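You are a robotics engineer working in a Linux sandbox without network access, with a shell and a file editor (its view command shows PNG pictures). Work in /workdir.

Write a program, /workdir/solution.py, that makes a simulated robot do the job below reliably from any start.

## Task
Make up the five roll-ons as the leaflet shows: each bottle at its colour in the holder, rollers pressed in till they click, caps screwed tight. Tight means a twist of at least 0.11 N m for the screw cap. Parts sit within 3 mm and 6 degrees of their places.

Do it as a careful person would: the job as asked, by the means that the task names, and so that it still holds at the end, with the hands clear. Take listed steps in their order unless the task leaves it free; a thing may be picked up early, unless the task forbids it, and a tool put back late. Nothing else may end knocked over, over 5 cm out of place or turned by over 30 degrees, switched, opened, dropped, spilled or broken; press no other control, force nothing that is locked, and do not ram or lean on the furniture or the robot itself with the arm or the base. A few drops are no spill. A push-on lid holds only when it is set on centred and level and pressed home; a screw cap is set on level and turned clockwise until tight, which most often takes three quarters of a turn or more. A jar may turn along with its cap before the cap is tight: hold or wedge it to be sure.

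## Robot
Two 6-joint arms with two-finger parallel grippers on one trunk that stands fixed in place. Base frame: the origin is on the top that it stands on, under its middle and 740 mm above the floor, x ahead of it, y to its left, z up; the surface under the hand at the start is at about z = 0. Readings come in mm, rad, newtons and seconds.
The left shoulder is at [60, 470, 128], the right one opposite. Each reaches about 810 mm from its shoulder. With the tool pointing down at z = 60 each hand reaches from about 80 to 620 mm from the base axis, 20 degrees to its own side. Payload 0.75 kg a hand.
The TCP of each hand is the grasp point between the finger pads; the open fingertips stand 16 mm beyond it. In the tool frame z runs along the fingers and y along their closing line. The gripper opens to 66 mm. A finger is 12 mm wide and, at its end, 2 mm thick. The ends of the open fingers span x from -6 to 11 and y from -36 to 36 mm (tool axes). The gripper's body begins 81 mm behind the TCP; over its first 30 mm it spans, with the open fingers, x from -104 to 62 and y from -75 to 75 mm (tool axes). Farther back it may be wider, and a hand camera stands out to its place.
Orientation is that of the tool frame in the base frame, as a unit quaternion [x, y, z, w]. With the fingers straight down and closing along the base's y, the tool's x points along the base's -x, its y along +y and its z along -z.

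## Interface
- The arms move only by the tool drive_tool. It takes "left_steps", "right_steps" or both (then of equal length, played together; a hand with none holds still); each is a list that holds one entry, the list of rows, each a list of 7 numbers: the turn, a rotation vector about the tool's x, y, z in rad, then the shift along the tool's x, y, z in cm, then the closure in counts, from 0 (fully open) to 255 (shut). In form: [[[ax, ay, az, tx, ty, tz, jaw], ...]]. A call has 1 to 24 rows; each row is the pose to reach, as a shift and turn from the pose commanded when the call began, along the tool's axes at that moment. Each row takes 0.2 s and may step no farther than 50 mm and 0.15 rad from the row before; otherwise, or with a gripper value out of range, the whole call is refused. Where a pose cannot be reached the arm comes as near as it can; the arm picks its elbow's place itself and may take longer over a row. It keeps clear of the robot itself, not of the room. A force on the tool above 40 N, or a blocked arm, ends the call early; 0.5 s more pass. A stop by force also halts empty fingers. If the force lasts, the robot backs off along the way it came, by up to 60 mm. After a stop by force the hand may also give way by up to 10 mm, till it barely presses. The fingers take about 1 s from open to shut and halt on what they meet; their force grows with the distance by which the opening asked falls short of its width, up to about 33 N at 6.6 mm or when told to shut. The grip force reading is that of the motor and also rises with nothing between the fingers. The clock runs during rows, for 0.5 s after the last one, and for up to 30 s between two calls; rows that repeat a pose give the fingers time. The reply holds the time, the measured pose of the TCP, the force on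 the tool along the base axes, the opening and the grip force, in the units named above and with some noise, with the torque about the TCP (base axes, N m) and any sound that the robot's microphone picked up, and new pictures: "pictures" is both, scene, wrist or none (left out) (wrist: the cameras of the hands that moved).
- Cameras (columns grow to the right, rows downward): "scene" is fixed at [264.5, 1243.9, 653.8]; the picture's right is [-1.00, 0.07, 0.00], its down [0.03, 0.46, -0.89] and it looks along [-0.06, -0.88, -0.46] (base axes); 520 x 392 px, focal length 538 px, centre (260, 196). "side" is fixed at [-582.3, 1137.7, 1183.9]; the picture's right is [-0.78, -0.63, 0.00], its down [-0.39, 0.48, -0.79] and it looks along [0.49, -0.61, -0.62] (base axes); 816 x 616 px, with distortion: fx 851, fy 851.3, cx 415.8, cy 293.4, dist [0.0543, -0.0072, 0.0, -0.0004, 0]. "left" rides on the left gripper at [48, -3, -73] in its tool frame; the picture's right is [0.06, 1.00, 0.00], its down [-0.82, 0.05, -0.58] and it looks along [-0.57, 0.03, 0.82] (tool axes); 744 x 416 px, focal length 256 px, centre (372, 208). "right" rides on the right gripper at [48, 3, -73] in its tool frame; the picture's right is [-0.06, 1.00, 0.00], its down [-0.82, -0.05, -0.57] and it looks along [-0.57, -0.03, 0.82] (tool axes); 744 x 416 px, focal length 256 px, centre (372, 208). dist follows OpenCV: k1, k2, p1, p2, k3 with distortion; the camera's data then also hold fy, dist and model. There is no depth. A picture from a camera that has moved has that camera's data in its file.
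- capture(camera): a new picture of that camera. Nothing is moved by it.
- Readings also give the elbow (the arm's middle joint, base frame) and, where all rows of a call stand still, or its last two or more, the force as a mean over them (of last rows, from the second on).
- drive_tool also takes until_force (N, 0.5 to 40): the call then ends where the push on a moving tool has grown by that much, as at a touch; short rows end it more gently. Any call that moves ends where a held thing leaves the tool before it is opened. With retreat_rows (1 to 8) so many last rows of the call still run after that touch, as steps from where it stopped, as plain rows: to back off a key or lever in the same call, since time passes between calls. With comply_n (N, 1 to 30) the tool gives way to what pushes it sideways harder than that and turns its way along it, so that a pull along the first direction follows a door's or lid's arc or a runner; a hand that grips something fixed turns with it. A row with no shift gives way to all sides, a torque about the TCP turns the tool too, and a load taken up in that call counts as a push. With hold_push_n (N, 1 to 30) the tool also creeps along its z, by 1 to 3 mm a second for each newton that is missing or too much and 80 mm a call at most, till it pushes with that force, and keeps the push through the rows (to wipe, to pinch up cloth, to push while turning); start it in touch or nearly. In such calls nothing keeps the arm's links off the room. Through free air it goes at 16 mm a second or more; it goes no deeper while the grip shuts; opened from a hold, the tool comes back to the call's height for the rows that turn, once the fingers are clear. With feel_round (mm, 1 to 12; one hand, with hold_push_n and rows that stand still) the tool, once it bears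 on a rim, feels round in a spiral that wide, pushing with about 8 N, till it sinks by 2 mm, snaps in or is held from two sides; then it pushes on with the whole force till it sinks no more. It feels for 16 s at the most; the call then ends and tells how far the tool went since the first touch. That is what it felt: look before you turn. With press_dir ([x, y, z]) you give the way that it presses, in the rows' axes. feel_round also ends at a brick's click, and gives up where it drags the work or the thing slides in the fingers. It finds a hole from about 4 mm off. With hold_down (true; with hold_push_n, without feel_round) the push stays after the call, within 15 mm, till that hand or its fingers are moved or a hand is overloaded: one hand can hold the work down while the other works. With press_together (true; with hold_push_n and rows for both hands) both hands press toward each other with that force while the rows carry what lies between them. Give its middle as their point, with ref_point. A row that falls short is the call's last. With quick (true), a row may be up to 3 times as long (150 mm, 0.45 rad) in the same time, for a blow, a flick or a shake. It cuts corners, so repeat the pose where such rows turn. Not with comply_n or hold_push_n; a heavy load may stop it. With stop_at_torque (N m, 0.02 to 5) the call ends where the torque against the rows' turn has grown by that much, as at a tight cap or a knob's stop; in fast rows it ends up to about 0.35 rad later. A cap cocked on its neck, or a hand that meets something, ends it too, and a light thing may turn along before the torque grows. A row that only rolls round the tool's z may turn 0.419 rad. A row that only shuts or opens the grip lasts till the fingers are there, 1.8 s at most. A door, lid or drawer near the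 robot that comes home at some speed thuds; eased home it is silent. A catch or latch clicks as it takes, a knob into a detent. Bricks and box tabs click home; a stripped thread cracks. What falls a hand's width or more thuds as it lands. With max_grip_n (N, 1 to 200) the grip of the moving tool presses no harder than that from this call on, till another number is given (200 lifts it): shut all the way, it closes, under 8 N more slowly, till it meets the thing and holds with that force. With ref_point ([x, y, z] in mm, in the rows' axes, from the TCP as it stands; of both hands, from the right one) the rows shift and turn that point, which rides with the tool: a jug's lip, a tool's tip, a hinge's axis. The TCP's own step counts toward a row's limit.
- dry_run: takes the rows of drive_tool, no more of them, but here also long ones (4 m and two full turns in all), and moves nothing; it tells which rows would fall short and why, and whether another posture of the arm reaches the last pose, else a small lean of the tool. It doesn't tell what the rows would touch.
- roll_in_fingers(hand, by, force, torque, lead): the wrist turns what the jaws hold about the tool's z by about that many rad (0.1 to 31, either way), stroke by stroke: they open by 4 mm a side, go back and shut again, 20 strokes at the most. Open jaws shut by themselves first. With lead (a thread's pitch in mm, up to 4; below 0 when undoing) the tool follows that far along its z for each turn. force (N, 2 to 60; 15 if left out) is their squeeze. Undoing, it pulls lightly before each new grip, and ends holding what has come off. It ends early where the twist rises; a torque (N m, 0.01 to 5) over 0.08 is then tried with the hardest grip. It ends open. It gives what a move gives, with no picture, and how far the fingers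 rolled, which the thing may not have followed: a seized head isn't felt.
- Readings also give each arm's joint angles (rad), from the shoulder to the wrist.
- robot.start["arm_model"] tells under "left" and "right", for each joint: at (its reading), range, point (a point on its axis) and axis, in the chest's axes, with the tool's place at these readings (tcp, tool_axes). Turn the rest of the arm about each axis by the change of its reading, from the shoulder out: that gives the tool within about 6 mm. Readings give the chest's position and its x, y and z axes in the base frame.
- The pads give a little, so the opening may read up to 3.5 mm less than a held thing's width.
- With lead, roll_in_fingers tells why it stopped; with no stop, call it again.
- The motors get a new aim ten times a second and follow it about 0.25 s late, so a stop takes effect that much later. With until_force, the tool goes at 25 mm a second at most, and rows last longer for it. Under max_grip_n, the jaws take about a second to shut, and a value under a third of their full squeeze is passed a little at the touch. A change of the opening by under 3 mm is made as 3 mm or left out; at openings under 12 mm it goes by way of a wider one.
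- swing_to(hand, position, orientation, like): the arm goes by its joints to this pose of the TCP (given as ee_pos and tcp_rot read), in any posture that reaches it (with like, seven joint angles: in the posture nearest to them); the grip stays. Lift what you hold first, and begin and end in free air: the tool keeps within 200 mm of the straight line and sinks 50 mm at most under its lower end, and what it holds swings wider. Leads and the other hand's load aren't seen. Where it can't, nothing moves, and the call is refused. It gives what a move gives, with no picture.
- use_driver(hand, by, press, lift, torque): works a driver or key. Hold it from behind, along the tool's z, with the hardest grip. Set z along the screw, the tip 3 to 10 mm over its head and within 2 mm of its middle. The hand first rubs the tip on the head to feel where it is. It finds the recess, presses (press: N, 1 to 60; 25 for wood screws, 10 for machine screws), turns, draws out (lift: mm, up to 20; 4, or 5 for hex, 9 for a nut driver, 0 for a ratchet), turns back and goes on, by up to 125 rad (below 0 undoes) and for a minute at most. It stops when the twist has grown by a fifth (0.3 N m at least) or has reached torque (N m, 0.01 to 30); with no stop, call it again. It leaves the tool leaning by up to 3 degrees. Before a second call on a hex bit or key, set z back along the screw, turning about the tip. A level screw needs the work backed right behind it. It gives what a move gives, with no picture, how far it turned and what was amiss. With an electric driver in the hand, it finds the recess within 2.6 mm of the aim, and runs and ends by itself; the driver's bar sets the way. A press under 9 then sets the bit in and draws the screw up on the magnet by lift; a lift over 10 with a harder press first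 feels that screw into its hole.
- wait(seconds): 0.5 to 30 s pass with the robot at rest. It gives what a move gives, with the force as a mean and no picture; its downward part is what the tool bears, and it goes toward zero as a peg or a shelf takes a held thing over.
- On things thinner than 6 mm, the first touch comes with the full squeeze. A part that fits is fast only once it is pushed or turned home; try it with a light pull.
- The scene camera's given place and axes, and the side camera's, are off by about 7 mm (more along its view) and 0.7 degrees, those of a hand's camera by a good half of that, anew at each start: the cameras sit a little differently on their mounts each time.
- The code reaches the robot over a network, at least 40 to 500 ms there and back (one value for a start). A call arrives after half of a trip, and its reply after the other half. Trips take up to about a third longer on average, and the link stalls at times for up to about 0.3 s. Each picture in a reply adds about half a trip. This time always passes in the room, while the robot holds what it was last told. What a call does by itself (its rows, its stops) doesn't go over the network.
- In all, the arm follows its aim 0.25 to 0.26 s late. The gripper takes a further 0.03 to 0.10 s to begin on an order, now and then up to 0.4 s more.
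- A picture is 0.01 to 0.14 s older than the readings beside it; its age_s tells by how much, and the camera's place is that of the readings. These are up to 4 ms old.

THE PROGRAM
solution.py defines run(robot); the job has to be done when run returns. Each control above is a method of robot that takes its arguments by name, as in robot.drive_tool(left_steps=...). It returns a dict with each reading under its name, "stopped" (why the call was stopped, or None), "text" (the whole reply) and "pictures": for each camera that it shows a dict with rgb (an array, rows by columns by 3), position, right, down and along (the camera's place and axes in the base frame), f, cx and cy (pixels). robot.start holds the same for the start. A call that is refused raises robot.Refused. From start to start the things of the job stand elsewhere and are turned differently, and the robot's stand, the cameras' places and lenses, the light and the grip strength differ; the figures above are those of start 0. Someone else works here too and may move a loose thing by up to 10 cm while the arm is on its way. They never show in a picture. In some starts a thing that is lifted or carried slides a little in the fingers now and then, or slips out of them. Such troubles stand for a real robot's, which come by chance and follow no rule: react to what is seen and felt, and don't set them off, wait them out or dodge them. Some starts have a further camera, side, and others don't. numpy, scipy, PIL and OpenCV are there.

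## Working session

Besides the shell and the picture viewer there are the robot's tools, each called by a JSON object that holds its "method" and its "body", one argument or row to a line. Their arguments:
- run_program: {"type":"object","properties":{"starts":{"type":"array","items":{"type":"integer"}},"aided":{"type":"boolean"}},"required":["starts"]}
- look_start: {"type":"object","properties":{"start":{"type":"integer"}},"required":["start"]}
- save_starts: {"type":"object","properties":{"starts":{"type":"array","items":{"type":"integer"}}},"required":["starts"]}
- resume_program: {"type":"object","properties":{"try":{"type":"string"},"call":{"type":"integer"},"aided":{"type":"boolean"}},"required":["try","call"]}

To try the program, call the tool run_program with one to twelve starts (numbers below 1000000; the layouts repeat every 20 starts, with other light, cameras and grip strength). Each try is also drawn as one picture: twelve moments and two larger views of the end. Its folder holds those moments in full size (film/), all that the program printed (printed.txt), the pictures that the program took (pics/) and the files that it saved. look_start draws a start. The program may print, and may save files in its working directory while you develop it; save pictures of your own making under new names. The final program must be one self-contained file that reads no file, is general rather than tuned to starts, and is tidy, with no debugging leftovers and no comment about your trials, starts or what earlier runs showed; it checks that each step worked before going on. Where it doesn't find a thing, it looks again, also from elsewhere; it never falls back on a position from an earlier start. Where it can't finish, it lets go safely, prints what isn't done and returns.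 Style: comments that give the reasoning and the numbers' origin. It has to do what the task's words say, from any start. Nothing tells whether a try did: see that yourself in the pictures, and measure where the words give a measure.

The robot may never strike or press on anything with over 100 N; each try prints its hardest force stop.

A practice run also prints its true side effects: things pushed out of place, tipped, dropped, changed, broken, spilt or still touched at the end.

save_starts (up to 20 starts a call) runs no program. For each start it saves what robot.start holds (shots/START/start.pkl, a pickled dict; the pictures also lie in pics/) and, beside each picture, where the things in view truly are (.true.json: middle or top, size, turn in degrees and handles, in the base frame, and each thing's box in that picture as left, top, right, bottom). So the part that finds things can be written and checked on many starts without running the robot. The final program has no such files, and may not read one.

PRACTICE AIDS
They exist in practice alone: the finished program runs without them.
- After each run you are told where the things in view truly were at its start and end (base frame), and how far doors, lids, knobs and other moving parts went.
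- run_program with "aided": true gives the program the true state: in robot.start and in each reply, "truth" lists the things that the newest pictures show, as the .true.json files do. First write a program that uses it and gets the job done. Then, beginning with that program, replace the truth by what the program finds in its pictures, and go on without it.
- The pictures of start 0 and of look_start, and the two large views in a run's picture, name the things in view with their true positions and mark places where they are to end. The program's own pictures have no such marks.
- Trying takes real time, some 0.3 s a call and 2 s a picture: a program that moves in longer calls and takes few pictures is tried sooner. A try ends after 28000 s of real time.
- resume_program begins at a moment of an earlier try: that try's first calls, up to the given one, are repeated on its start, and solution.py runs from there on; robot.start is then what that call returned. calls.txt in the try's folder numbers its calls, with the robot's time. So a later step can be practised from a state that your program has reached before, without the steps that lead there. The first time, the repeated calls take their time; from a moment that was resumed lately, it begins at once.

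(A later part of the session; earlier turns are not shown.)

```bash
cd /workdir/dev; sed -n 1,290p p4_job.py
```

```text
from p3_hand import *  # DEV
# ---------------------------------------------------------------- the job

# An upright tool reaches about 585 mm from its shoulder; leaning it takes it further. The least lean is best.
LEANS = -np.arange(0, 0.56, 0.03)
# Headings for a grip, best first: a quarter turn from the direction given, then further and further off.
SQUARELY = np.pi / 2 * np.array([1, -1, 2, 0])
ALL_ROUND = np.array([side * np.pi / 2 + np.pi / 12 * k for k in sorted(range(-5, 7), key=abs) for side in (1, -1)])
# Points on the table to look down on, to either side. A picture covers 180 mm across and all the depth.
LOOKOUTS = ((300, 400), (300, 270), (280, 150), (260, 40), (300, 520),
            (200, 90), (200, 210), (200, 330), (370, 210), (370, 340))
TURN_STEP = 0.125  # a row may turn by 0.15
SHORTEST_STROKE = 1.2  # long enough to tell a free stroke from one that stalls
CAP_TORQUE = 0.17  # half as much again as the 0.11 N m asked for


def turned_about_grip(tool, lean, angle):
    """The tool turned clockwise, seen from above, about the axis of the part that it grips with this lean."""
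    R = rot(upright(0, lean).T @ UP * -angle)
    return tool * Pose(UP * 10 - R @ UP * 10, R)


class Job:
    def __init__(self, robot):
        self.left, self.right = self.hands = Hand(robot, 'left'), Hand(robot, 'right')
        self.holder, self.leans = None, LEANS
        self.done = [0] * 5  # how many parts each roll-on has
        self.lookouts = [np.array([x, sign * y, 0.0]) for x, y in LOOKOUTS for sign in (1, -1)]
        # The part in work: where it last stood, the grip that set it on its roll-on, how far it is screwed on.
        self.stood, self.set_on, self.turned = None, None, 0.0

    def pocket(self, k):
        return self.holder * Pose([(k - 2) * PITCH, POCKET_Y, POCKET_FLOOR])

    def alone(self, hand):
        for other in self.hands:
            if other is not hand:
                other.park()

    def look(self, hand, but=None):
        """A picture in which the roll-ons in the holder are masked."""
        view = hand.look()
        for k, count in enumerate(self.done):
            for solid in stack(count) if k != but else ():
                view.hide(self.pocket(k)(np.maximum(solid, [-np.inf, -np.inf, BOTTLE.mouth])))
        return view

    def overlook(self, hand, p):
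        """A picture from straight above a point. The lean takes the fingers out of the way and puts the
        middle of what is left of the picture 65 mm behind the hand."""
        y = hand.sign * max(hand.sign * p[1], -60)
        near, far = (Pose([p[0], y + way * 65, 190], upright(way * np.pi / 2, 0.4)) for way in (hand.sign, -hand.sign))
        self.alone(hand)
        hand.set_jaw(FULL_GAP)
        hand.travel(far if hand.reaches(far) else near)
        return self.look(hand)

    # ------------------------------------------------------------ calibration

    def sight(self, hand, view):
        """The holder's pose in the tool frame and its weight, as a list of one or none."""
        guess = spot_holder(view)
        pose = guess and fit_holder(view, guess, tilt=0.1, height=20)
        if not pose or pose.count < 120:
            return []
        self.holder = self.holder or pose
        play = np.diag(np.square([0.7, 0.7, 0.5, 0.004, 0.004, 0.004]))  # the joints' backlash
        spread = np.linalg.inv(pose.info + 1e-6 * np.eye(6)) + play
        return [(hand, hand.q, hand.tool.inverse() * pose, np.linalg.cholesky(np.linalg.inv(spread)).T)]

    def calibrate(self, sights):
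        """The joints' errors and the holder's pose for which all sights show one level holder on the table.
        The errors are expected to be about 1 degree in the arm and 3 degrees in the wrist (sigma)."""
        sigma = np.r_[np.tile([0.02, 0.015, 0.02, 0.05, 0.05, 0.05], 2), 1e3, 1e3, 1e3]

        def misses(x):
            errors, holder = {self.left: x[:6], self.right: x[6:12]}, standing([x[12], x[13], 0], x[14])
            return np.concatenate([weight @ (hand.fk(q + errors[hand]) * seen).minus(holder)
                                   for hand, q, seen, weight in sights] + [x / sigma])

        x = np.r_[self.left.error, self.right.error, self.holder.p[:2], self.holder.yaw]
        for _ in range(4):
            r = misses(x)
            J = np.array([(misses(x + step * 1e-5) - r) / 1e-5 for step in np.eye(15)]).T
            x -= np.linalg.lstsq(J, r, rcond=None)[0]
        if np.linalg.norm(misses(x)[:-15].reshape(-1, 6), axis=1).max() > 10:  # in standard deviations
            raise Trouble('the holder was moved while it was measured')
        self.left.error, self.right.error, self.holder = x[:6], x[6:12], standing([x[12], x[13], 0], x[14])

    def viewpoint(self, hand, heading, view):
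        """The pose with this heading from which most of the holder is in sight, or None."""
        marks = self.holder([[(k - 2) * PITCH, PATCH_Y + dy, HOLDER_TOP] for k in range(5) for dy in (0, 45)])
        own, best = view.placed(hand.mount), (4, None)
        for along, back, lean in itertools.product((-60, 0, 60), range(0, 201, 50), (-0.2, 0, 0.3)):
            p = self.holder([along, 0, 140])
            tool = Pose(p + back * unit((hand.shoulder - p) * [1, 1, 0]), upright(heading, lean))
            score = own.sees(own.project(tool.inverse()(marks))).sum() - 0.01 * back - 0.005 * abs(along) - abs(lean)
            if score > best[0] and np.hypot(*tool.p[:2]) > 170 and hand.reaches(tool):  # 170: clear of the trunk
                best = score, tool
        return best[1]

    def survey(self):
        """Finds the cameras' mounts, the holder and, from views of it with the wrists turned, the joints' errors."""
        sights, self.holder = [], None
        self.left.error = self.right.error = np.zeros(6)
        for hand in self.hands:
            self.alone(hand)
            first, sure = [], False
            for x, y, z, heading, lean in ((260, 150, 220, 1, 0.5), (260, 40, 190, -1, 0), (260, 40, 190, 1, 0.5),
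                                           (260, 280, 220, 1, 0.5), (200, 100, 200, -1, 0)):
                hand.move(hand.eased(Pose([x, hand.sign * y, z], upright(hand.sign * heading * np.pi / 2, lean))))
                view = hand.look()
                mount, support = hand.find_mount(view)
                if support > 0.6:
                    hand.mount, sure = mount, True
                first = self.sight(hand, view.placed(hand.tool * hand.mount))
                if sure and (first or sights):
                    break
            sights += first
            if not sights or not sure:
                raise Trouble('the holder was not found')
            self.calibrate(sights)
            for heading in hand.sign * np.array([0.9, -0.2, -1.3, -2.4]):
                tool = self.viewpoint(hand, heading, view)
                if tool:
                    hand.move(tool)
                    sights += self.sight(hand, hand.look())
                    self.calibrate(sights)
        # A shift of the holder between the two hands' turns would pass for an error of both waists.
        hand, q = sights[0][:2]
        self.alone(hand)
        hand.move(hand.fk(q + hand.error))
        again = self.sight(hand, hand.look())
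        if not again:
            raise Trouble('the holder was moved while it was measured')
        self.calibrate(sights + again)

    def find_holder_again(self, hand):
        """In case someone has moved it. Tells whether it was seen; the bottles can hide its patches from one side."""
        for side in (0, 100, -100):
            view = self.overlook(hand, self.holder.p + SIDEWAYS * side)
            guess = spot_holder(view)
            pose = guess and fit_holder(view, guess)
            if pose and pose.count > 120:
                if apart(pose.p, self.holder.p) > 5 or abs(wrap(pose.yaw - self.holder.yaw)) > 0.04:
                    self.holder = standing([*pose.p[:2], 0], pose.yaw)
                return True
        return False

    # ------------------------------------------------------------ choosing grips

    def obstacles(self, kind=None, parts=(), but=None):
        """Upright boxes (pose, half sizes, top) round the holder, the roll-ons in it and some loose parts."""
        things = [(self.pocket(k), stack(count)) for k, count in enumerate(self.done) if k != but]
        things += [(part, kind.solids) for part in parts]
        boxes = [(pose, (np.abs(solid[:, 0]).max(),) * 2, pose.p[2] + solid[:, 2].max())
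                 for pose, solids in things for solid in solids]
        return boxes + [(self.holder, (HOLDER_LENGTH / 2, HOLDER_WIDTH / 2), HOLDER_TOP)]

    @staticmethod
    def fits(hand, tool, gap, boxes, rise, margin=3.0):
        """Whether the hand can stand at a pose, and rise from it, without coming near a box or the end of
        the last joint's range."""
        if not all(hand.reaches(tool.raised(by), margin + 3) for by in (0, rise)) or abs(hand.solve(tool)[5]) > 2.85:
            return False
        hull = tool(hand_hull(gap))
        return not any(np.any(np.all(np.abs(pose.inverse()(hull)[:, :2]) < np.add(half, margin), axis=1)
                              & (hull[:, 2] < top + 3)) for pose, half, top in boxes)

    def grip_at(self, hand, kind, part, leans, margin=3.0, near=None):
        """The first lean, and the best heading for it (or the one nearest to 'near'), to take a standing part;
        None if there is none."""
        boxes = self.obstacles(kind, part.neighbours)
        headings = wrap(part.yaw, np.pi / 2) + SQUARELY if kind is BOTTLE else ALL_ROUND
        if near is not None:
            headings = sorted(headings, key=lambda heading: abs(wrap(heading - near)))
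        for lean, heading in itertools.product(leans, headings):
            tool = kind.grasp(part.p, heading, lean)
            if self.fits(hand, tool, kind.opening, boxes, 40, margin):
                return lean, heading
        return None

    def grip_for(self, hand, kind, k):
        """The same, to put a part on roll-on k. With a cap there must also be room for a stroke."""
        foot, boxes = self.pocket(k)(UP * kind.seat), self.obstacles(but=k)
        turns = np.linspace(0, SHORTEST_STROKE, 4) if kind is CAP else [0]
        headings = self.holder.yaw + (SQUARELY if kind is BOTTLE else ALL_ROUND)
        for lean, heading in itertools.product(self.leans, headings):
            tools = [kind.grasp(foot, heading - turn, lean) for turn in turns]
            if all(self.fits(hand, tool, kind.opening, boxes, kind.mouth - kind.seat + 8) for tool in tools):
                return lean, heading
        return None

    # ------------------------------------------------------------ fetching

    def loose_parts(self, view, kind, k):
        """The parts in the picture that would do for roll-on k. Beyond x = 440 stands the leaflet, whose
        drawings can pass for parts."""
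        corners = itertools.product(*np.outer([HOLDER_LENGTH, HOLDER_WIDTH], [-0.5, 0.5]), (0, HOLDER_TOP))
        view.hide(self.holder(list(corners)))
        return [part for part in spot(view, kind)
                if part.colour in (k, None) and part.support > 0.5 and 60 < part.p[0] < 440]

    def search(self, kind, k):
        """Looks round where the part last stood, then at one lookout after the other, till one is seen clearly.
        Parts left on the table go first."""
        found, first = [], [] if self.stood is None else [self.stood + SIDEWAYS * 50, self.stood - SIDEWAYS * 50]
        for p in first + self.lookouts:
            found += self.loose_parts(self.overlook(self.left if p[1] > 0 else self.right, p), kind, k)
            if found and best_of(found).support > 0.7:
                self.lookouts.sort(key=lambda lookout: lookout is not p)
                return max(found, key=lambda part: (part.support > 0.7, part.p[2] < 2, part.support))
        if not found:
            raise Trouble('no %s was found' % kind.name)
        return best_of(found)

    def take(self, hand, kind, k, part, lean):
        """Takes a loose part. It may have been moved meanwhile, so it is found again from just above."""
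        self.alone(hand)
        hand.set_jaw(kind.opening)
        heading = None
        for _ in range(5):
            self.stood, grip = part.p, self.grip_at(hand, kind, part, [lean], near=heading)
            if not grip:
                raise Trouble('the %s can not be gripped where it stands' % kind.name)
            above = kind.above(part.p, grip[1], lean)
            if heading is not None and apart(above.p, hand.tool.p) < 8 and abs(wrap(grip[1] - heading)) < 0.3:
                return self.grab(hand, kind, part, *grip)
            heading = grip[1]
            hand.travel(above)
            parts = self.loose_parts(self.look(hand), kind, k)
            if not parts:
                raise Trouble('the %s is no longer there' % kind.name)
            part = min(parts, key=lambda other: apart(other.p, self.stood))
        raise Trouble('the %s does not stay in one place' % kind.name)

    def grab(self, hand, kind, part, lean, heading, k=None):
        """Goes down round a part (on roll-on k, if given), centres on it by a last look and shuts."""
        tool = kind.grasp(part.p, heading, lean)
        hand.set_jaw(kind.opening)
        hand.travel(kind.above(part.p, heading, lean))
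        hand.move(tool, 10, until_force=15)
        if hand.stopped:
            raise Trouble('the fingers met something')
        hand.move(tool, within=1.0)
        seen = fit_standing(self.look(hand, but=k), kind, part)
        if seen.support < 0.45:
            raise Trouble('the %s is not between the fingers' % kind.name)
        tool = kind.grasp(seen.p, heading, lean)
        if np.linalg.norm(tool.p - hand.tool.p) > 1.8:
            hand.move(tool, within=0.8)
        hand.close_on(kind, seen)

    def bare_place(self, looker, kind, grips):
        """A place on bare table where each (hand, lean) of the grips can hold the part, turned to the heading
        of the first. The looker is an empty hand. Both arms reach only a patch round (230, 0). Roomy places
        are tried first; the least will do that lets an open finger down beside the part."""
        holder, views = self.holder.inverse(), {}
        grid = [np.array([x, y, 0.0]) for x in range(150, 361, 15) for y in range(-210, 211, 15)]
        grid = [p for p in sorted(grid, key=lambda p: apart(p, (230, 0)))
                if np.any(np.abs(holder(p)[:2]) > (HOLDER_LENGTH / 2 + 35, HOLDER_WIDTH / 2 + 35))]
        yaws = np.arange(6 if kind is BOTTLE else 1) * np.pi / 12
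        for (room, margin), p, yaw in itertools.product(((38, 10), (29, 10), (29, 5)), grid, yaws):
            ways = [self.grip_at(hand, kind, standing(p, yaw), [lean], margin) for hand, lean in grips]
            if not all(ways):
                continue
            if all(abs(p[1] - y) > 45 for y in views):
                views[p[1]] = self.overlook(looker, p)
            if any(is_bare(view, p, room) for view in views.values()):
                return standing(p, ways[0][1])
        raise Trouble('there is no bare place for the %s' % kind.name)

    def set_down(self, hand, place):
        """Stands the carried part on the table and returns its pose. It may have slid, so it goes by touch."""
        tool = place * hand.gripped.inverse()
        self.alone(hand)
        hand.travel(tool.raised(hand.kind.shoulder - hand.kind.hold + 25))
        hand.look()
        for _ in range(3):  # the joints' friction can feign a touch
            hand.move(tool.raised(-4), 5, until_force=12)
            if (hand.tool * hand.held).p[2] < 4:
                break
        self.stood = (hand.tool * hand.held).p * [1, 1, 0]
        hand.leave()
        return standing(self.stood, place.yaw)

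    def fetch(self, kind, k, grips):
        """Has a hand that reaches roll-on k take the part. If that hand can't get at the part as it needs to
        hold it, the part goes by way of the table."""
        part = self.search(kind, k)
```

```bash
cd /workdir/dev; sed -n 290,512p p4_job.py
```

```text
        part = self.search(kind, k)
        hand = min(grips, key=lambda hand: (-grips[hand][0], not self.grip_at(hand, kind, part, grips[hand][:1])))
        lean = grips[hand][0]
        if not self.grip_at(hand, kind, part, [lean]):
            leans = {giver: grip[0] for giver in self.hands if (grip := self.grip_at(giver, kind, part, self.leans))}
            if not leans:
                raise Trouble('the %s is out of reach' % kind.name)
            giver = max(leans, key=leans.get)
            place = self.bare_place(giver, kind, [(giver, leans[giver]), (hand, lean)])
            self.take(giver, kind, k, part, leans[giver])
            part = self.set_down(giver, place)
        self.take(hand, kind, k, part, lean)
        return hand

    # ------------------------------------------------------------ putting together

    def see_base(self, view, kind, k, guess):
        """The frame of roll-on k as this picture shows it, or None: its pocket for a bottle, else the bottle."""
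        if kind is BOTTLE:
            offset = self.holder.inverse() * self.pocket(k)
            holder = fit_holder(view, guess * offset.inverse())
            base, clear = holder * offset, holder.count > 60
        else:
            base = fit(view, stack_outline(KINDS.index(kind)), guess, [2, 2, 1, 0.005, 0.005, 0.05], (8, 5, 3, 2))
            clear = base.support > 0.5
        return base if clear and apart(base.p, self.pocket(k).p) < 8 else None  # the calibration is good to 4 mm

    def offer(self, hand, k, heading):
        """Brings the carried part down to 10 mm over its opening, looking at both three times on the way. The
        second look must show the place; higher up it may be out of the picture, lower down hidden by the part."""
        kind, base = hand.kind, self.pocket(k)
        above = hand.pose_for(base(UP * kind.mouth), heading)
        hand.travel(Pose([*above.p[:2], TRAVEL_HEIGHT], above.R))
        for height in (28, 16, 10):
            seen = self.see_base(self.look(hand, but=k), kind, k, base)
            if not seen and height == 16:
                raise Trouble('the %s place is not where it was' % COLOURS[k])
            base = seen or base
            if kind is BOTTLE:
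                heading += wrap(base.yaw - heading, np.pi / 2)
            tool = hand.eased(hand.pose_for(base(UP * (kind.mouth + height)), heading))
            hand.move(tool, 15, **({} if seen else {'until_force': 15}))
        return base, heading

    def lower(self, hand, base, heading):
        """Lowers the carried part till it rests or stops sinking. The openings leave 1.3 mm all round, and the
        joints stray least while they keep their direction, so it goes in short steps that are each aimed
        anew. Four steps without headway make a push of about 10 N; if none is felt, a joint is only sticking."""
        heights = [hand.height_over(base)]
        while heights[-1] > self.rest(hand.kind) + 0.5:
            idle = sum(height < heights[-1] + 3 for height in heights[:-1])
            if idle >= (4 if hand.force[2] > 5 else 8):
                return
            hand.move(hand.eased(hand.pose_for(base(UP * (heights[-1] - 2.5)), heading)))
            heights.append(hand.height_over(base))

    def insert(self, hand, k, heading):
        """Sets the carried part into its opening; returns the roll-on's frame as it was seen. A part that lands
        on the rim can tip in the fingers, so there is no second try from the same grip."""
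        base, heading = self.offer(hand, k, heading)
        hand.sounds.clear()
        self.lower(hand, base, heading)
        # A tipped roller stops 4 mm short; a cap may ride on the neck's rim till it is turned.
        if hand.height_over(base) > self.rest(hand.kind) + (2.5 if hand.kind is ROLLER else 4.5):
            hand.relax()
            raise Trouble('the %s did not go in' % hand.kind.name)
        return base

    @staticmethod
    def press(hand, force):
        hand.play([hand.aim] * 12, hold_push_n=force, press_dir=hand.down)

    def click_in(self, hand):
        """Presses till the microphone hears the roller snap in. Push fits take up to 30 N."""
        for force in (16, 23, 30):
            if 'snap' in hand.sounds:
                return
            self.press(hand, force)
        if 'snap' not in hand.sounds:
            raise Trouble('the roller did not click')

    def swing(self, hand, k, lean, tool, way):
        """Motor angles for turning about the grip, from this pose on as far as reach, wrist and neighbours allow."""
        path, boxes = [wrap(hand.ik(tool) - hand.error)], self.obstacles(but=k)
        while len(path) <= 44:
            turned = turned_about_grip(tool, lean, way * TURN_STEP * len(path))
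            q = hand.solve(turned)
            if not self.fits(hand, turned, CAP.opening, boxes, 0, 0) or abs(q[5] - path[-1][5]) > 1:
                break
            path.append(q)
        return path

    def screw(self, hand, k, base, lean):
        """Turns the cap stroke by stroke till it stalls at once in a fresh grip: the torque builds up over 0.35
        rad and the stop comes as much later. The square pocket holds the bottle. No stroke goes far past where
        the thread should end, since fingers that turn on round a tight cap roll off it."""
        while self.turned < THREAD_TURN + 8:
            rows = 6 + int(max(THREAD_TURN - self.turned, 0) / TURN_STEP)
            path = self.swing(hand, k, lean, hand.tool, 1)[:rows + 1]
            try:
                hand.follow(path[1:], stop_at_torque=CAP_TORQUE, hold_push_n=4, press_dir=hand.down)
            finally:
                gained = TURN_STEP * np.argmin([abs(q[5] - hand.q[5]) for q in path])
                self.turned += gained
            if hand.stopped and gained < 0.7:
                hand.move(turned_about_grip(hand.tool, lean, -0.04))  # takes the twist off the wrist
                if self.turned < THREAD_TURN - 2:
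                    raise Trouble('the cap stalls before it is down')
                return
            heading = heading_of(hand.tool.R)
            hand.let_go()
            foot = base(UP * self.rest(CAP))
            back = self.swing(hand, k, lean, CAP.grasp(foot, heading, lean), -1)
            if len(back) < 4 and gained < 0.3:
                raise Trouble('there is no room to turn the cap')
            hand.follow(back[1:])
            hand.move(hand.fk(back[-1] + hand.error), within=1.2)
            hand.close_on(CAP, Pose(foot))
        raise Trouble('the cap does not get tight')

    def rest(self, kind):
        """The height over the bottle's foot at which the part now being added rests under its own weight."""
        thread_left = max(THREAD_TURN - self.turned, 0) * THREAD_LEAD / (2 * np.pi)
        return kind.seat + {BOTTLE: 0.0, ROLLER: 1.5, CAP: thread_left}[kind]

    def inspect(self, hand, kind, k, lean, heading):
        """Lets go and checks from above that the part is on roll-on k. Returns the bottle's pose."""
        hand.leave()
        hand.move(hand.eased(kind.above(self.pocket(k)(UP * kind.seat), heading, lean)))
        outline = stack_outline(KINDS.index(kind) + 1)
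        base = fit(self.look(hand, but=k), outline, self.pocket(k), [2, 2, 1, 0.005, 0.005, 0.08], (8, 5, 3, 2))
        if base.support < 0.55:
            raise Trouble('the %s does not sit as it should' % kind.name)
        return base

    def square_up(self, hand, k, base, lean, heading):
        """A pocket lets its bottle turn by 7.5 degrees; over 4 of the 6 allowed, it is turned back by the cap."""
        for _ in range(3):
            skew = wrap(base.yaw - self.holder.yaw, np.pi / 2)
            if abs(skew) < np.radians(4):
                return
            self.grab(hand, CAP, Pose(base(UP * CAP.seat)), lean, heading, k)
            hand.move(turned_about_grip(hand.tool, lean, skew))
            base = self.inspect(hand, CAP, k, lean, heading)
        raise Trouble('the bottle stands askew')

    # ------------------------------------------------------------ the steps and their retries

    def add(self, kind, k):
        """Puts the next part on roll-on k. If an earlier attempt left it there, it is gripped again."""
        if self.set_on:
            (hand, lean, heading), self.set_on, base = self.set_on, None, self.pocket(k)
            self.alone(hand)
            self.grab(hand, kind, base.raised(self.rest(kind)), lean, heading, k)
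        else:
            grips = {hand: grip for hand in self.hands if (grip := self.grip_for(hand, kind, k))}
            if not grips:
                raise Trouble('the %s place is out of reach' % COLOURS[k])
            hand = self.fetch(kind, k, grips)
            lean, heading = grips[hand]
            self.turned = 0.0
            base = self.insert(hand, k, heading)
        self.set_on = hand, lean, heading
        if kind is ROLLER:
            self.click_in(hand)
        if kind is CAP:
            self.screw(hand, k, base, lean)
        base = self.inspect(hand, kind, k, lean, heading)
        if kind is CAP:
            self.square_up(hand, k, base, lean, heading)
        self.done[k] += 1
        self.stood = self.set_on = None

    def clear_hands(self):
        """After trouble: leaves a part that is on its roll-on, stands any other on the table."""
        for hand in self.hands:
            if hand.kind and self.set_on:
                hand.leave()
            hand.rise()
        hand, empty = self.hands if self.left.kind else self.hands[::-1]
        lost = self.holder and not self.find_holder_again(empty)
        if hand.kind:
            self.set_down(hand, self.bare_place(empty, hand.kind, [(hand, hand.lean)]))
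        if lost:
            self.find_holder_again(hand)

    def persist(self, name, step, *arguments):
        """Tries a step up to ten times and tells whether it worked. Each attempt prefers a little more lean,
        which adds some 10 mm of reach and shows things from another angle."""
        for attempt in range(10):
            self.leans = np.roll(LEANS, -2 * attempt)
            try:
                if attempt or self.left.kind or self.right.kind:
                    self.clear_hands()
                step(*arguments)
                return True
            except (Trouble, ValueError, cv2.error) as trouble:  # the last two: a fit with nothing to go by
                print('%s: %s' % (name, trouble))
        return False

    def make_up(self):
        """The leaflet's steps in their order. Within a step the order is free, so a part that could not be had,
        as when its neighbours hem it in, gets a second turn after them."""
        for count, kind in enumerate(KINDS):
            for k in 2 * list(range(5)):
                if self.done[k] == count and not self.set_on:
                    self.persist('%s %s' % (COLOURS[k], kind.name), self.add, kind, k)
            if count in self.done:
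                return

    def withdraw(self):
        for hand in self.hands:
            hand.park()


def run(robot):
    job = Job(robot)
    if job.persist('survey', job.survey):
        job.make_up()
    job.persist('withdrawing', job.withdraw)
    missing = ['%s %s' % (colour, kind.name) for count, kind in enumerate(KINDS)
               for colour, done in zip(COLOURS, job.done) if done <= count]
    print('Not done: %s.' % ', '.join(missing) if missing else 'All five roll-ons are made up.')
```

```bash
cd /workdir/dev; cat p2_see.py
```

```text
from p1_arm import *  # DEV
# ---------------------------------------------------------------- the things

# All sizes were measured in hand-camera pictures. The holder's frame lies on the table under its middle,
# with x along the pockets in the order of their colour patches.
COLOURS = 'red', 'yellow', 'green', 'blue', 'purple'
HOLDER_LENGTH, HOLDER_WIDTH, HOLDER_TOP = 296.0, 76.0, 32.0
PITCH, POCKET, POCKET_Y, POCKET_FLOOR, PATCH_Y = 58.0, 34.7, 5.85, 8.0, -24.6
TRAY, RACK = 4.0, 11.0  # the heights at which parts stand on them
THREAD_LEAD, THREAD_TURN = 2.45, 6 * np.pi  # a cap sinks 7.4 mm in three turns


def ring(radius, z, count=40):
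    a = np.arange(count) * 2 * np.pi / count
    return np.c_[radius * np.cos(a), radius * np.sin(a), np.full(count, z)]


def lathe(*profile):
    """A round solid from (radius, height) pairs."""
    return np.vstack([ring(radius, z) for radius, z in profile])


def square(half, corner, z):
    """A square with rounded corners."""
    corners = ring(corner, z, 20) @ rot(UP * np.pi / 20).T
    return corners + np.sign(corners) * [half - corner, half - corner, 0]


class Kind:
    """A kind of part, in a frame at the middle of its foot.

    solids: convex hulls that make up its outline, from the foot up; eye: the hull of a mark on its top;
    hold: height of the grip, which the fingertips pass by 6 mm; shoulder: height at which it narrows;
    mouth and seat: height of its foot over the bottle's when it enters and when it is home.
    """

    def __init__(self, name, width, solids, eye, hold, shoulder, mouth, seat):
        self.name, self.width, self.solids, self.eye = name, width, solids, eye
        self.hold, self.shoulder, self.mouth, self.seat = hold, shoulder, mouth, seat
        self.height = max(solid[:, 2].max() for solid in solids)
        self.opening = width + 14  # room for a 3 mm miss, yet clear of the neighbours

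    def grasp(self, foot, heading, lean):
        """The tool pose that holds the part near the fingertips, 10 mm beyond the TCP."""
        R = upright(heading, lean)
        return Pose(foot + UP * self.hold - R[:, 2] * 10, R)

    def above(self, foot, heading, lean):
        """The same, raised till the fingertips are 24 mm over the part and the camera sees all of it."""
        return self.grasp(foot, heading, lean).raised(self.height - self.hold + 30)

    def edges(self, view, pose):
        return [(*silhouette(view, pose, solids), any_edge, 0.0) for solids in (self.solids, [self.eye])]


BALL = np.vstack([ring(6.5 * np.cos(a), 20.5 + 6.5 * np.sin(a)) for a in np.linspace(0.28, 1.5, 6)])
BODY = np.vstack([square(16, 5, 1), square(16, 5, 54), ring(10.5, 58)])
BOTTLE = Kind('bottle', 32.0, [BODY, lathe((10.5, 58), (10.5, 72))],
              eye=ring(8.0, 72.0), hold=36.0, shoulder=54.0, mouth=HOLDER_TOP - POCKET_FLOOR, seat=0.0)
ROLLER = Kind('roller', 19.0, [lathe((6.8, 3), (6.8, 8.5)), lathe((9.5, 8.5), (9.5, 19.4), (7.2, 22.3)), BALL],
              eye=BALL, hold=18.5, shoulder=19.4, mouth=72.0, seat=63.0)  # so held, the fingertips stay over the neck
CAP = Kind('cap', 28.8, [lathe((14.4, 0), (14.4, 32.7), (13.3, 34.6))],
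           eye=ring(13.3, 34.6), hold=18.0, shoulder=32.7, mouth=90.0, seat=60.0)
KINDS = BOTTLE, ROLLER, CAP  # the leaflet's order


def stack(count):
    """The solids of a roll-on that has its first 'count' parts, in the bottle's frame."""
    return [solid + UP * kind.seat for kind in KINDS[:count] for solid in kind.solids]


# ---------------------------------------------------------------- fitting outlines to pictures

def hsv(rgb):
    return np.moveaxis(cv2.cvtColor(np.float32(rgb) / 255, cv2.COLOR_RGB2HSV), -1, 0)


def colour_of(rgb):
    """Index into COLOURS for each pixel, or -1. The bands are wide enough for the cameras' colour casts."""
    h, s, v = hsv(rgb)
    bands = [(s > 0.55) & ((h < 16) | (h > 345)), (s > 0.62) & (h > 28) & (h < 60), (s > 0.35) & (h > 80) & (h < 150),
             (s > 0.35) & (h > 190) & (h < 240), (s > 0.25) & (h > 255) & (h < 325)]
    return np.select([band & (v > 0.08) for band in bands], range(5), -1)


class View:
    """A picture, its camera's pose, and a mask of the pixels that nothing known stands in front of."""

    def __init__(self, picture, camera):
        self.image = cv2.GaussianBlur(np.float32(picture['rgb']), (0, 0), 0.7)
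        self.f, self.centre, self.camera = picture['f'], np.array([picture['cx'], picture['cy']]) - 0.5, camera
        self.free = np.zeros(self.image.shape[:2], np.uint8)
        self.free[3:-3, 3:-3] = 1

    def placed(self, camera):
        """The same picture with another camera pose and a mask of its own."""
        view = copy.copy(self)
        view.camera, view.free = camera, self.free.copy()
        return view

    def project(self, points):
        c = (points - self.camera.p) @ self.camera.R
        return c[..., :2] / np.maximum(c[..., 2:], 5.0) * self.f + self.centre

    def on_plane(self, uv, z):
        """Where the pixels' rays meet the level z."""
        uv = np.atleast_2d(uv)
        rays = np.c_[(uv - self.centre) / self.f, np.ones(len(uv))] @ self.camera.R.T
        return self.camera.p + rays * (z - self.camera.p[2]) / np.minimum(rays[:, 2:], -0.05)

    def sample(self, uv, image=None):
        uv = np.float32(uv)
        return cv2.remap(self.image if image is None else image, uv[..., 0], uv[..., 1], cv2.INTER_LINEAR)

    def sees(self, uv):
        return self.sample(uv if uv.ndim == 3 else uv[None], self.free).reshape(uv.shape[:-1]) > 0

    def colours(self, points):
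        """The colours at those of the points that are in sight, as a picture of one row."""
        uv = self.project(points)
        return self.sample(uv[None])[:, self.sees(uv)]

    def hide(self, points):
        """Masks a convex solid, with a rim of 2 pixels for the blur."""
        hull = np.int32(cv2.convexHull(np.float32(self.project(points))))
        cv2.fillPoly(self.free, [hull], 0)
        cv2.polylines(self.free, [hull], True, 0, 5)


# An outline is a list of (model points, their normals in the picture, gate, bias in pixels).
# The gate says from the colours just inside and outside whether an edge can be the one meant.

def any_edge(inside, outside):
    return np.ones(inside.shape[:-1], bool)


def normals(view, pose, points, along):
    t = unit(view.project(pose(points + 0.01 * along)) - view.project(pose(points)) + 1e-9)
    return np.c_[-t[:, 1], t[:, 0]]


def rectangle(view, pose, middle, size, counts):
    points, along = [], []
    for nx, ny in ((1, 0), (-1, 0), (0, 1), (0, -1)):
        length, count = (size[1], counts[0]) if nx else (size[0], counts[1])
        for t in np.linspace(-1, 1, count) * (length / 2 - 2):
            points.append(np.add(middle, [nx * size[0] / 2 - ny * t, ny * size[1] / 2 + nx * t, 0]))
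            along.append([-ny, nx, 0])
    return np.array(points), normals(view, pose, np.array(points), np.array(along))


def silhouette(view, pose, solids):
    """Points about 3 pixels apart round the joint outline of some convex solids."""
    flats = [np.float32(view.project(pose(solid))) for solid in solids]
    hulls = [cv2.convexHull(flat, returnPoints=False)[:, 0] for flat in flats]
    points, outward = [], []
    for k, solid in enumerate(solids):
        loop = np.r_[hulls[k], hulls[k][0]]
        sides = np.diff(flats[k][loop], axis=0)
        way = np.r_[0, np.cumsum(np.linalg.norm(sides, axis=1))]
        at = np.linspace(0, way[-1], int(np.clip(way[-1] / 3, 24, 150)), endpoint=False)
        i = np.searchsorted(way, at, 'right') - 1
        share = ((at - way[i]) / (way[i + 1] - way[i]))[:, None]
        found = solid[loop[i]] * (1 - share) + solid[loop[i + 1]] * share
        keep = np.ones(len(found), bool)
        for other in set(range(len(solids))) - {k}:
            keep &= [cv2.pointPolygonTest(flats[other][hulls[other]], (float(u), float(v)), True) < -1
                     for u, v in view.project(pose(found))]
        points.append(found[keep])
        outward.append(unit(sides[i][keep])[:, ::-1] * [1, -1])
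    return np.vstack(points), np.vstack(outward)


def find_edges(view, uv, normal, width, gate):
    """The best edge within 'width' pixels along each normal: its offset, whether there is one, its strength.
    A step of under 3 grey levels is taken for grain; of the others, near ones count for more than far ones."""
    steps = np.arange(-width - 3, width + 3.01, 0.5)
    line = uv[:, None] + steps[None, :, None] * normal[:, None]
    beside = normal[:, None, ::-1] * [1, -1]
    profile = (view.sample(line) + view.sample(line + beside) + view.sample(line - beside)) / 3
    strength = np.linalg.norm(profile[:, 7:-5] - profile[:, 5:-7], axis=2)
    ok = np.zeros_like(strength, bool)
    ok[:, 1:-1] = (strength[:, 1:-1] >= strength[:, :-2]) & (strength[:, 1:-1] > strength[:, 2:])
    ok &= gate(profile[:, :-12], profile[:, 12:]) & view.sees(line[:, 6:-6]) & (strength > 3)
    steps = steps[6:-6]
    best = np.argmax(ok * np.sqrt(strength) / (1 + (steps / (1.5 * width)) ** 2), axis=1)
    row, i = np.arange(len(uv)), np.clip(best, 1, len(steps) - 2)
    a, b, c = strength[row, i - 1], strength[row, i], strength[row, i + 1]
    return steps[i] + 0.25 * (a - c) / np.minimum(a - 2 * b + c, -1e-6), ok[row, best], b


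def fit(view, outline, prior, sigma, widths, start=None):
    """The pose at which an outline lies best on the picture's edges, held to the prior by sigma (three
    shifts, three turns). The search narrows through 'widths'. The pose carries how many points found an edge
    within a pixel (count), their share of those in sight (support), and the fit's information matrix."""
    pose, pull = (start or prior).nudged(np.zeros(6)), np.diag(1 / np.square(sigma))
    for width in widths:
        pieces = []
        for points, normal, gate, bias in outline(view, pose):
            if len(points):
                uv = view.project(pose(points))
                shift, found, strength = find_edges(view, uv + bias * normal, normal, width, gate)
                pieces.append((points, normal, np.sum(uv * normal, axis=1) + shift, found, strength, view.sees(uv)))
        points, normal, target, found, strength, seen = map(np.concatenate, zip(*pieces))

        def miss(trial):
            return np.sum(view.project(trial(points)) * normal, axis=1) - target

        for _ in range(3):
            r = miss(pose)
            J = np.array([(miss(pose.nudged(step * 1e-4)) - r) / 1e-4 for step in np.eye(6)]).T
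            weight = found * strength / (strength + 6) / (1 + (r / (0.3 * width)) ** 2) ** 1.5
            info = J.T @ (J * weight[:, None])
            pose = pose.nudged(-np.linalg.solve(info + pull, J.T @ (weight * r) + pull @ pose.minus(prior)))
    pose.count = int(np.sum(found & seen & (np.abs(miss(pose)) < 1.0)))
    pose.support, pose.info = pose.count / max(seen.sum(), 0.5 * len(seen)), info
    return pose


def best_of(poses):
    return max(poses, key=lambda pose: pose.support)


# ---------------------------------------------------------------- outlines

# Three straight edges of a finger's tip as its own camera sees them (tool frame, the +y finger, shut).
FINGER_EDGES = np.array([[[8.66, 3.11, 13.6], [14.67, 15.75, -16.0]], [[5.5, 0.0, 16.3], [0.0, 0.08, 15.6]],
                         [[-2.78, 0.37, 12.6], [-18.57, 4.68, -31.6]]])
# Two hulls that cover a finger in that camera's picture.
FINGER_HULLS = (np.array([[8.2, 0, 16.5], [8.2, 2.2, 16.5], [-1.6, 0, 16], [17.5, 21.5, -29], [-25, 6.5, -50],
                          [-25, 40, -50], [17.5, 8, -29]]),
                np.array([[17.5, 8, -29], [22, 30, -36], [20, 80, -30], [-25, 6.5, -50], [-25, 80, -50],
                          [25, 10, -60], [25, 80, -60], [0, 8, -75]]))


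def finger_outline(gap):
    def black_on_light(inside, outside):
        return (inside.mean(-1) < np.minimum(0.5 * outside.mean(-1), 65)) & (outside.mean(-1) > 45)

    def outline(view, pose):
        pieces = []
        for sign, ((a, b), count, way) in itertools.product((1, -1), zip(FINGER_EDGES, (16, 6, 16), (-1, 1, 1))):
            points = (np.linspace(a, b, count) + SIDEWAYS * gap / 2) * [1, sign, 1]
            along = (b - a) * [1, sign, 1] * sign * way
            pieces.append((points, normals(view, pose, points, along), black_on_light, 0.0))
        return pieces
    return outline


def patch_outline(view, pose):
    """The holder's five colour patches, stickers of 32 x 15 mm."""
    def gate(k):
        return lambda inside, outside: (colour_of(inside) == k) & (colour_of(outside) < 0) & (outside.max(-1) > 40)
    return [(*rectangle(view, pose, [(k - 2) * PITCH, PATCH_Y, HOLDER_TOP + 0.45], (32, 15), (6, 12)), gate(k), 0.0)
            for k in range(5)]


def holder_outline(view, pose):
    """The patches, the top's rim and the pockets, whose chamfered edges show half a pixel inside."""
    def plain(inside, outside):
        return (colour_of(inside) < 0) & (colour_of(outside) < 0) & (np.minimum(inside.max(-1), outside.max(-1)) > 38)
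    rim = (*rectangle(view, pose, UP * HOLDER_TOP, (HOLDER_LENGTH, HOLDER_WIDTH), (16, 50)), plain, 0.0)
    pockets = [(*rectangle(view, pose, [(k - 2) * PITCH, POCKET_Y, HOLDER_TOP], (POCKET, POCKET), (8, 8)), plain, -0.55)
               for k in range(5)]
    return patch_outline(view, pose) + [rim] + pockets


def stack_outline(count):
    """What stands out of the holder of a roll-on that has its first 'count' parts."""
    def outline(view, pose):
        top = KINDS[count - 1]
        points, normal = silhouette(view, pose, stack(count))
        shown = points[:, 2] > BOTTLE.mouth + 4
        pieces = [(points[shown], normal[shown]), silhouette(view, pose, [top.eye + UP * top.seat])]
        if top is not BOTTLE:
            pieces.append(silhouette(view, pose, [solid + UP * top.seat for solid in top.solids[top is ROLLER:]]))
        return [(*piece, any_edge, 0.0) for piece in pieces]
    return outline


# ---------------------------------------------------------------- finding things

def blobs(mask, least):
    mask = cv2.morphologyEx(np.uint8(mask), cv2.MORPH_OPEN, np.ones((3, 3)))
    contours = cv2.findContours(mask, cv2.RETR_EXTERNAL, cv2.CHAIN_APPROX_NONE)[0]
    return [np.float32(contour[:, 0]) for contour in contours if cv2.contourArea(contour) >= least]


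def spot_holder(view):
    """A rough pose from the longest row of 32 x 15 mm patches in the right order, or None."""
    colours, marks, row = colour_of(view.image), [], []
    for k in range(5):
        for contour in blobs(colours == k, 40):
            flat = np.float32(view.on_plane(contour, HOLDER_TOP)[:, :2])
            middle, (a, b), angle = cv2.minAreaRect(flat)
            if 24 < max(a, b) < 42 and 10 < min(a, b) < 21 and cv2.contourArea(flat) > 0.75 * a * b:
                marks.append((k, np.array(middle), np.radians(angle + 90 * (a < b))))
    for (k, middle, angle), (k2, middle2, _) in itertools.combinations(marks, 2):
        step = (middle2 - middle) / max(k2 - k, 1e-3)
        if 48 < np.linalg.norm(step) < 70 and abs(np.sin(angle - np.arctan2(step[1], step[0]))) < 0.3:
            row = max(row, [mark for mark in marks if apart(middle + (mark[0] - k) * step, mark[1]) < 9], key=len)
    if len(row) < 2:
        return None
    step, middle = np.polyfit([mark[0] - 2 for mark in row], [mark[1] for mark in row], 1)
    R = rot(UP * np.arctan2(step[1], step[0]))
    middle = view.camera.p + (np.r_[middle, HOLDER_TOP] - view.camera.p) * PITCH / np.linalg.norm(step)
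    return Pose(middle - R @ [0, PATCH_Y, HOLDER_TOP], R)


def fit_holder(view, guess, tilt=0.003, height=1.0):
    """The holder's pose near a guess. The patches can't be mistaken, so they go first if enough is seen of them."""
    level, sigma = standing([*guess.p[:2], 0], guess.yaw), [20, 20, height, tilt, tilt, 0.1]
    pose = fit(view, patch_outline, level, sigma, (10, 6, 3), guess)
    if pose.count < 30:
        pose = fit(view, holder_outline, level, [3, 3, height, tilt, tilt, 0.01], (5, 3), guess)
    return fit(view, holder_outline, level, sigma, (2.5, 2, 2), pose)


def fit_standing(view, kind, guess):
    """An upright part within about 5 mm of a guess. A fit may stick on what the part mirrors or on its shadow,
    so it is begun all round the guess, and then closely round the best outcome."""
    prior, sigma = standing(guess.p, guess.yaw), [2.5, 2.5, 1.5, 0.003, 0.003, 0.1 if kind is BOTTLE else 1e-3]
    if kind is ROLLER and guess.p[2] > RACK / 2:  # its stem is hidden in the rack or the neck
        kind = copy.copy(ROLLER)
        kind.solids = ROLLER.solids[1:]
    best = prior
    for shifts in ring(4, 0, 8), ring(1.5, 0, 4):
        best = best_of(fit(view, kind.edges, prior, sigma, widths, Pose(best.p + shift, prior.R))
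                       for shift in (0, *shifts) for widths in ((4, 3, 2), (8, 5, 3, 2)))
    return best


def rough_bottles(view, colour):
    """Upright bottles fitted to the blobs of a colour that have about a bottle's size: 1000 square mm from
    above, 2500 from the side, with a factor of two to spare."""
    def gate(inside, outside):
        return (colour_of(inside) == colour) & (colour_of(outside) != colour)

    def outline(view, pose):
        return [(*silhouette(view, pose, BOTTLE.solids), gate, 0.0)]

    for contour in blobs((colour_of(view.image) == colour) & (view.free > 0), 150):
        moments = cv2.moments(cv2.convexHull(contour))
        p = view.on_plane(np.array([moments['m10'], moments['m01']]) / moments['m00'], 46)[0]
        if 500 < moments['m00'] * ((p - view.camera.p) @ view.camera.R[:, 2] / view.f) ** 2 < 5000:
            yield best_of(fit(view, outline, standing([*p[:2], TRAY], yaw), [8, 8, 1, 0.003, 0.003, 0.3],
                              (12, 8, 5, 3, 2)) for yaw in np.arange(4) * np.pi / 8)


def rough_rounds(view, kind, z):
    """Likely middles of caps' tops or rollers' balls at height z, in the picture laid flat at that height.
    Round a cap's top all edges face its middle. A roller has such edges too, though faint on the pale table,
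    and its mirror ball is full of edges that run every way."""
    scale = max(0.5, (view.camera.p[2] - z) / 300)
    grid = np.arange(-260, 261) * scale
    middle = view.on_plane(view.centre - [0, 90], z)[0]
    xs, ys = np.meshgrid(middle[0] + grid, middle[1] + grid)
    uv = view.project(np.dstack([xs, ys, np.full(xs.shape, z)]))
    flat, free = view.sample(uv), cv2.erode(view.sample(uv, view.free), np.ones((3, 3)))
    gx, gy = cv2.Sobel(flat, -1, 1, 0) / 8, cv2.Sobel(flat, -1, 0, 1) / 8
    xx, yy, xy = (np.sum(product, axis=2) for product in (gx * gx, gy * gy, gx * gy))
    weight = free / (xx + yy + 9.0)  # any edge clear of the grain counts as one
    level, slanted, either = (xx - yy) * weight, 2 * xy * weight, (xx + yy) * weight
    reach = int((kind.width / 2 + 2) / scale)
    kx, ky = np.meshgrid(*[np.arange(-reach, reach + 1) * scale] * 2)
    r, angle = np.hypot(kx, ky), 2 * np.arctan2(ky, kx)

    def mean(image, region, factor=1.0):
        return cv2.filter2D(image, -1, region * factor / region.sum())

    band = np.abs(r - 14) < 1.5 * max(scale, 0.8) if kind is CAP else np.abs(r - 7.5) < 3
    score = mean(level, band, np.cos(angle)) + mean(slanted, band, np.sin(angle))
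    if kind is ROLLER:
        score = (score + mean(either, r < 6.5) - np.hypot(mean(level, r < 6.5), mean(slanted, r < 6.5))) / 2
    peaks = np.argwhere((score == cv2.dilate(score, np.ones((2 * reach + 1,) * 2))) & (score > 0.38))
    return [np.array([xs[i, j], ys[i, j], z]) for i, j in sorted(peaks, key=lambda ij: -score[tuple(ij)])[:14]]


def on_blue_tray(view, p):
    """Whether the blue within 45 mm of p lies round it, and not only to one side."""
    around = np.vstack([ring(radius, TRAY, 60) for radius in range(15, 46, 5)]) + [p[0], p[1], 0]
    uv = view.project(around)
    blue = np.float32(around[view.sees(uv) & (colour_of(view.sample(uv[None]))[0] == COLOURS.index('blue')), :2])
    return len(blue) > 10 and cv2.pointPolygonTest(cv2.convexHull(blue), (float(p[0]), float(p[1])), True) > -3


def looks_like(view, kind, pose):
    """Whether the colours within a fitted outline are the part's: a cap's top is gold, or mirrors the lamp;
    a roller is grey all over, and its ball is mottled and not much darker than its shoulder, unlike a hole."""
    if kind is BOTTLE:
        return True
    radii, z = ((3, 7, 11), kind.height) if kind is CAP else ((1.5, 3, 4.5), 24)
    top, shoulder = view.colours(pose(np.vstack([ring(r, z, 16) for r in radii]))), view.colours(pose(ring(8.6, 20.5)))
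    if top.size < 100 or not shoulder.size:
        return False
    hue, saturation, light = hsv(top)
    if kind is CAP:
        return np.mean((hue > 20) & (hue < 70) & (saturation > 0.3) | (light > 0.85)) > 0.6
    return (max(np.median(saturation), np.median(hsv(shoulder)[1])) < 0.4 and light.std() > 0.1 * light.mean()
            and 0.45 < np.median(light) / np.median(hsv(shoulder)[2]) < 1.4 and pose.support > 0.65)


def spot(view, kind):
    """The parts of a kind that stand in the picture, each with its neighbours and, if a bottle, its colour."""
    if kind is BOTTLE:
        mark, rough = 40.0, [(pose.p + UP * 40, pose.yaw, k) for k in range(5) for pose in rough_bottles(view, k)]
    else:
        mark = 34.0 if kind is CAP else 22.0
        rough = [(p, 0.0, None) for p in rough_rounds(view, kind, mark + TRAY)]
    parts = []
    for p, yaw, colour in rough:
        foot = TRAY / 2 if kind is BOTTLE else 0.0 if not on_blue_tray(view, p) else RACK if kind is ROLLER else TRAY
        part = fit_standing(view, kind, standing(view.on_plane(view.project(p), foot + mark)[0] - UP * mark, yaw))
        part.colour = colour
        if part.support > 0.45 and looks_like(view, kind, part):
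            parts.append(part)
    for part in parts:
        part.neighbours = [other for other in parts if apart(other.p, part.p) > kind.width / 2]
    return parts


def is_bare(view, p, radius):
    """Whether the picture shows plain, light table all round p: no edge, no tray, nothing lying there. The
    table's pattern and soft shadows change the brightness by less than 8 % in 3 mm."""
    grid = np.arange(-radius, radius + 1, 3.0)
    xs, ys = np.meshgrid(p[0] + grid, p[1] + grid)
    uv = view.project(np.dstack([xs, ys, 0 * xs]))
    disc, seen = np.hypot(xs - p[0], ys - p[1]) <= radius, view.sees(uv)
    if seen[disc].mean() < 0.9:
        return False
    _, saturation, value = hsv(view.sample(uv))
    steps = np.hypot(*np.gradient(value))[seen & disc] / np.median(value)
    return steps.max() < 0.08 and np.median(saturation) < 0.5 and np.median(value) > 0.2
```

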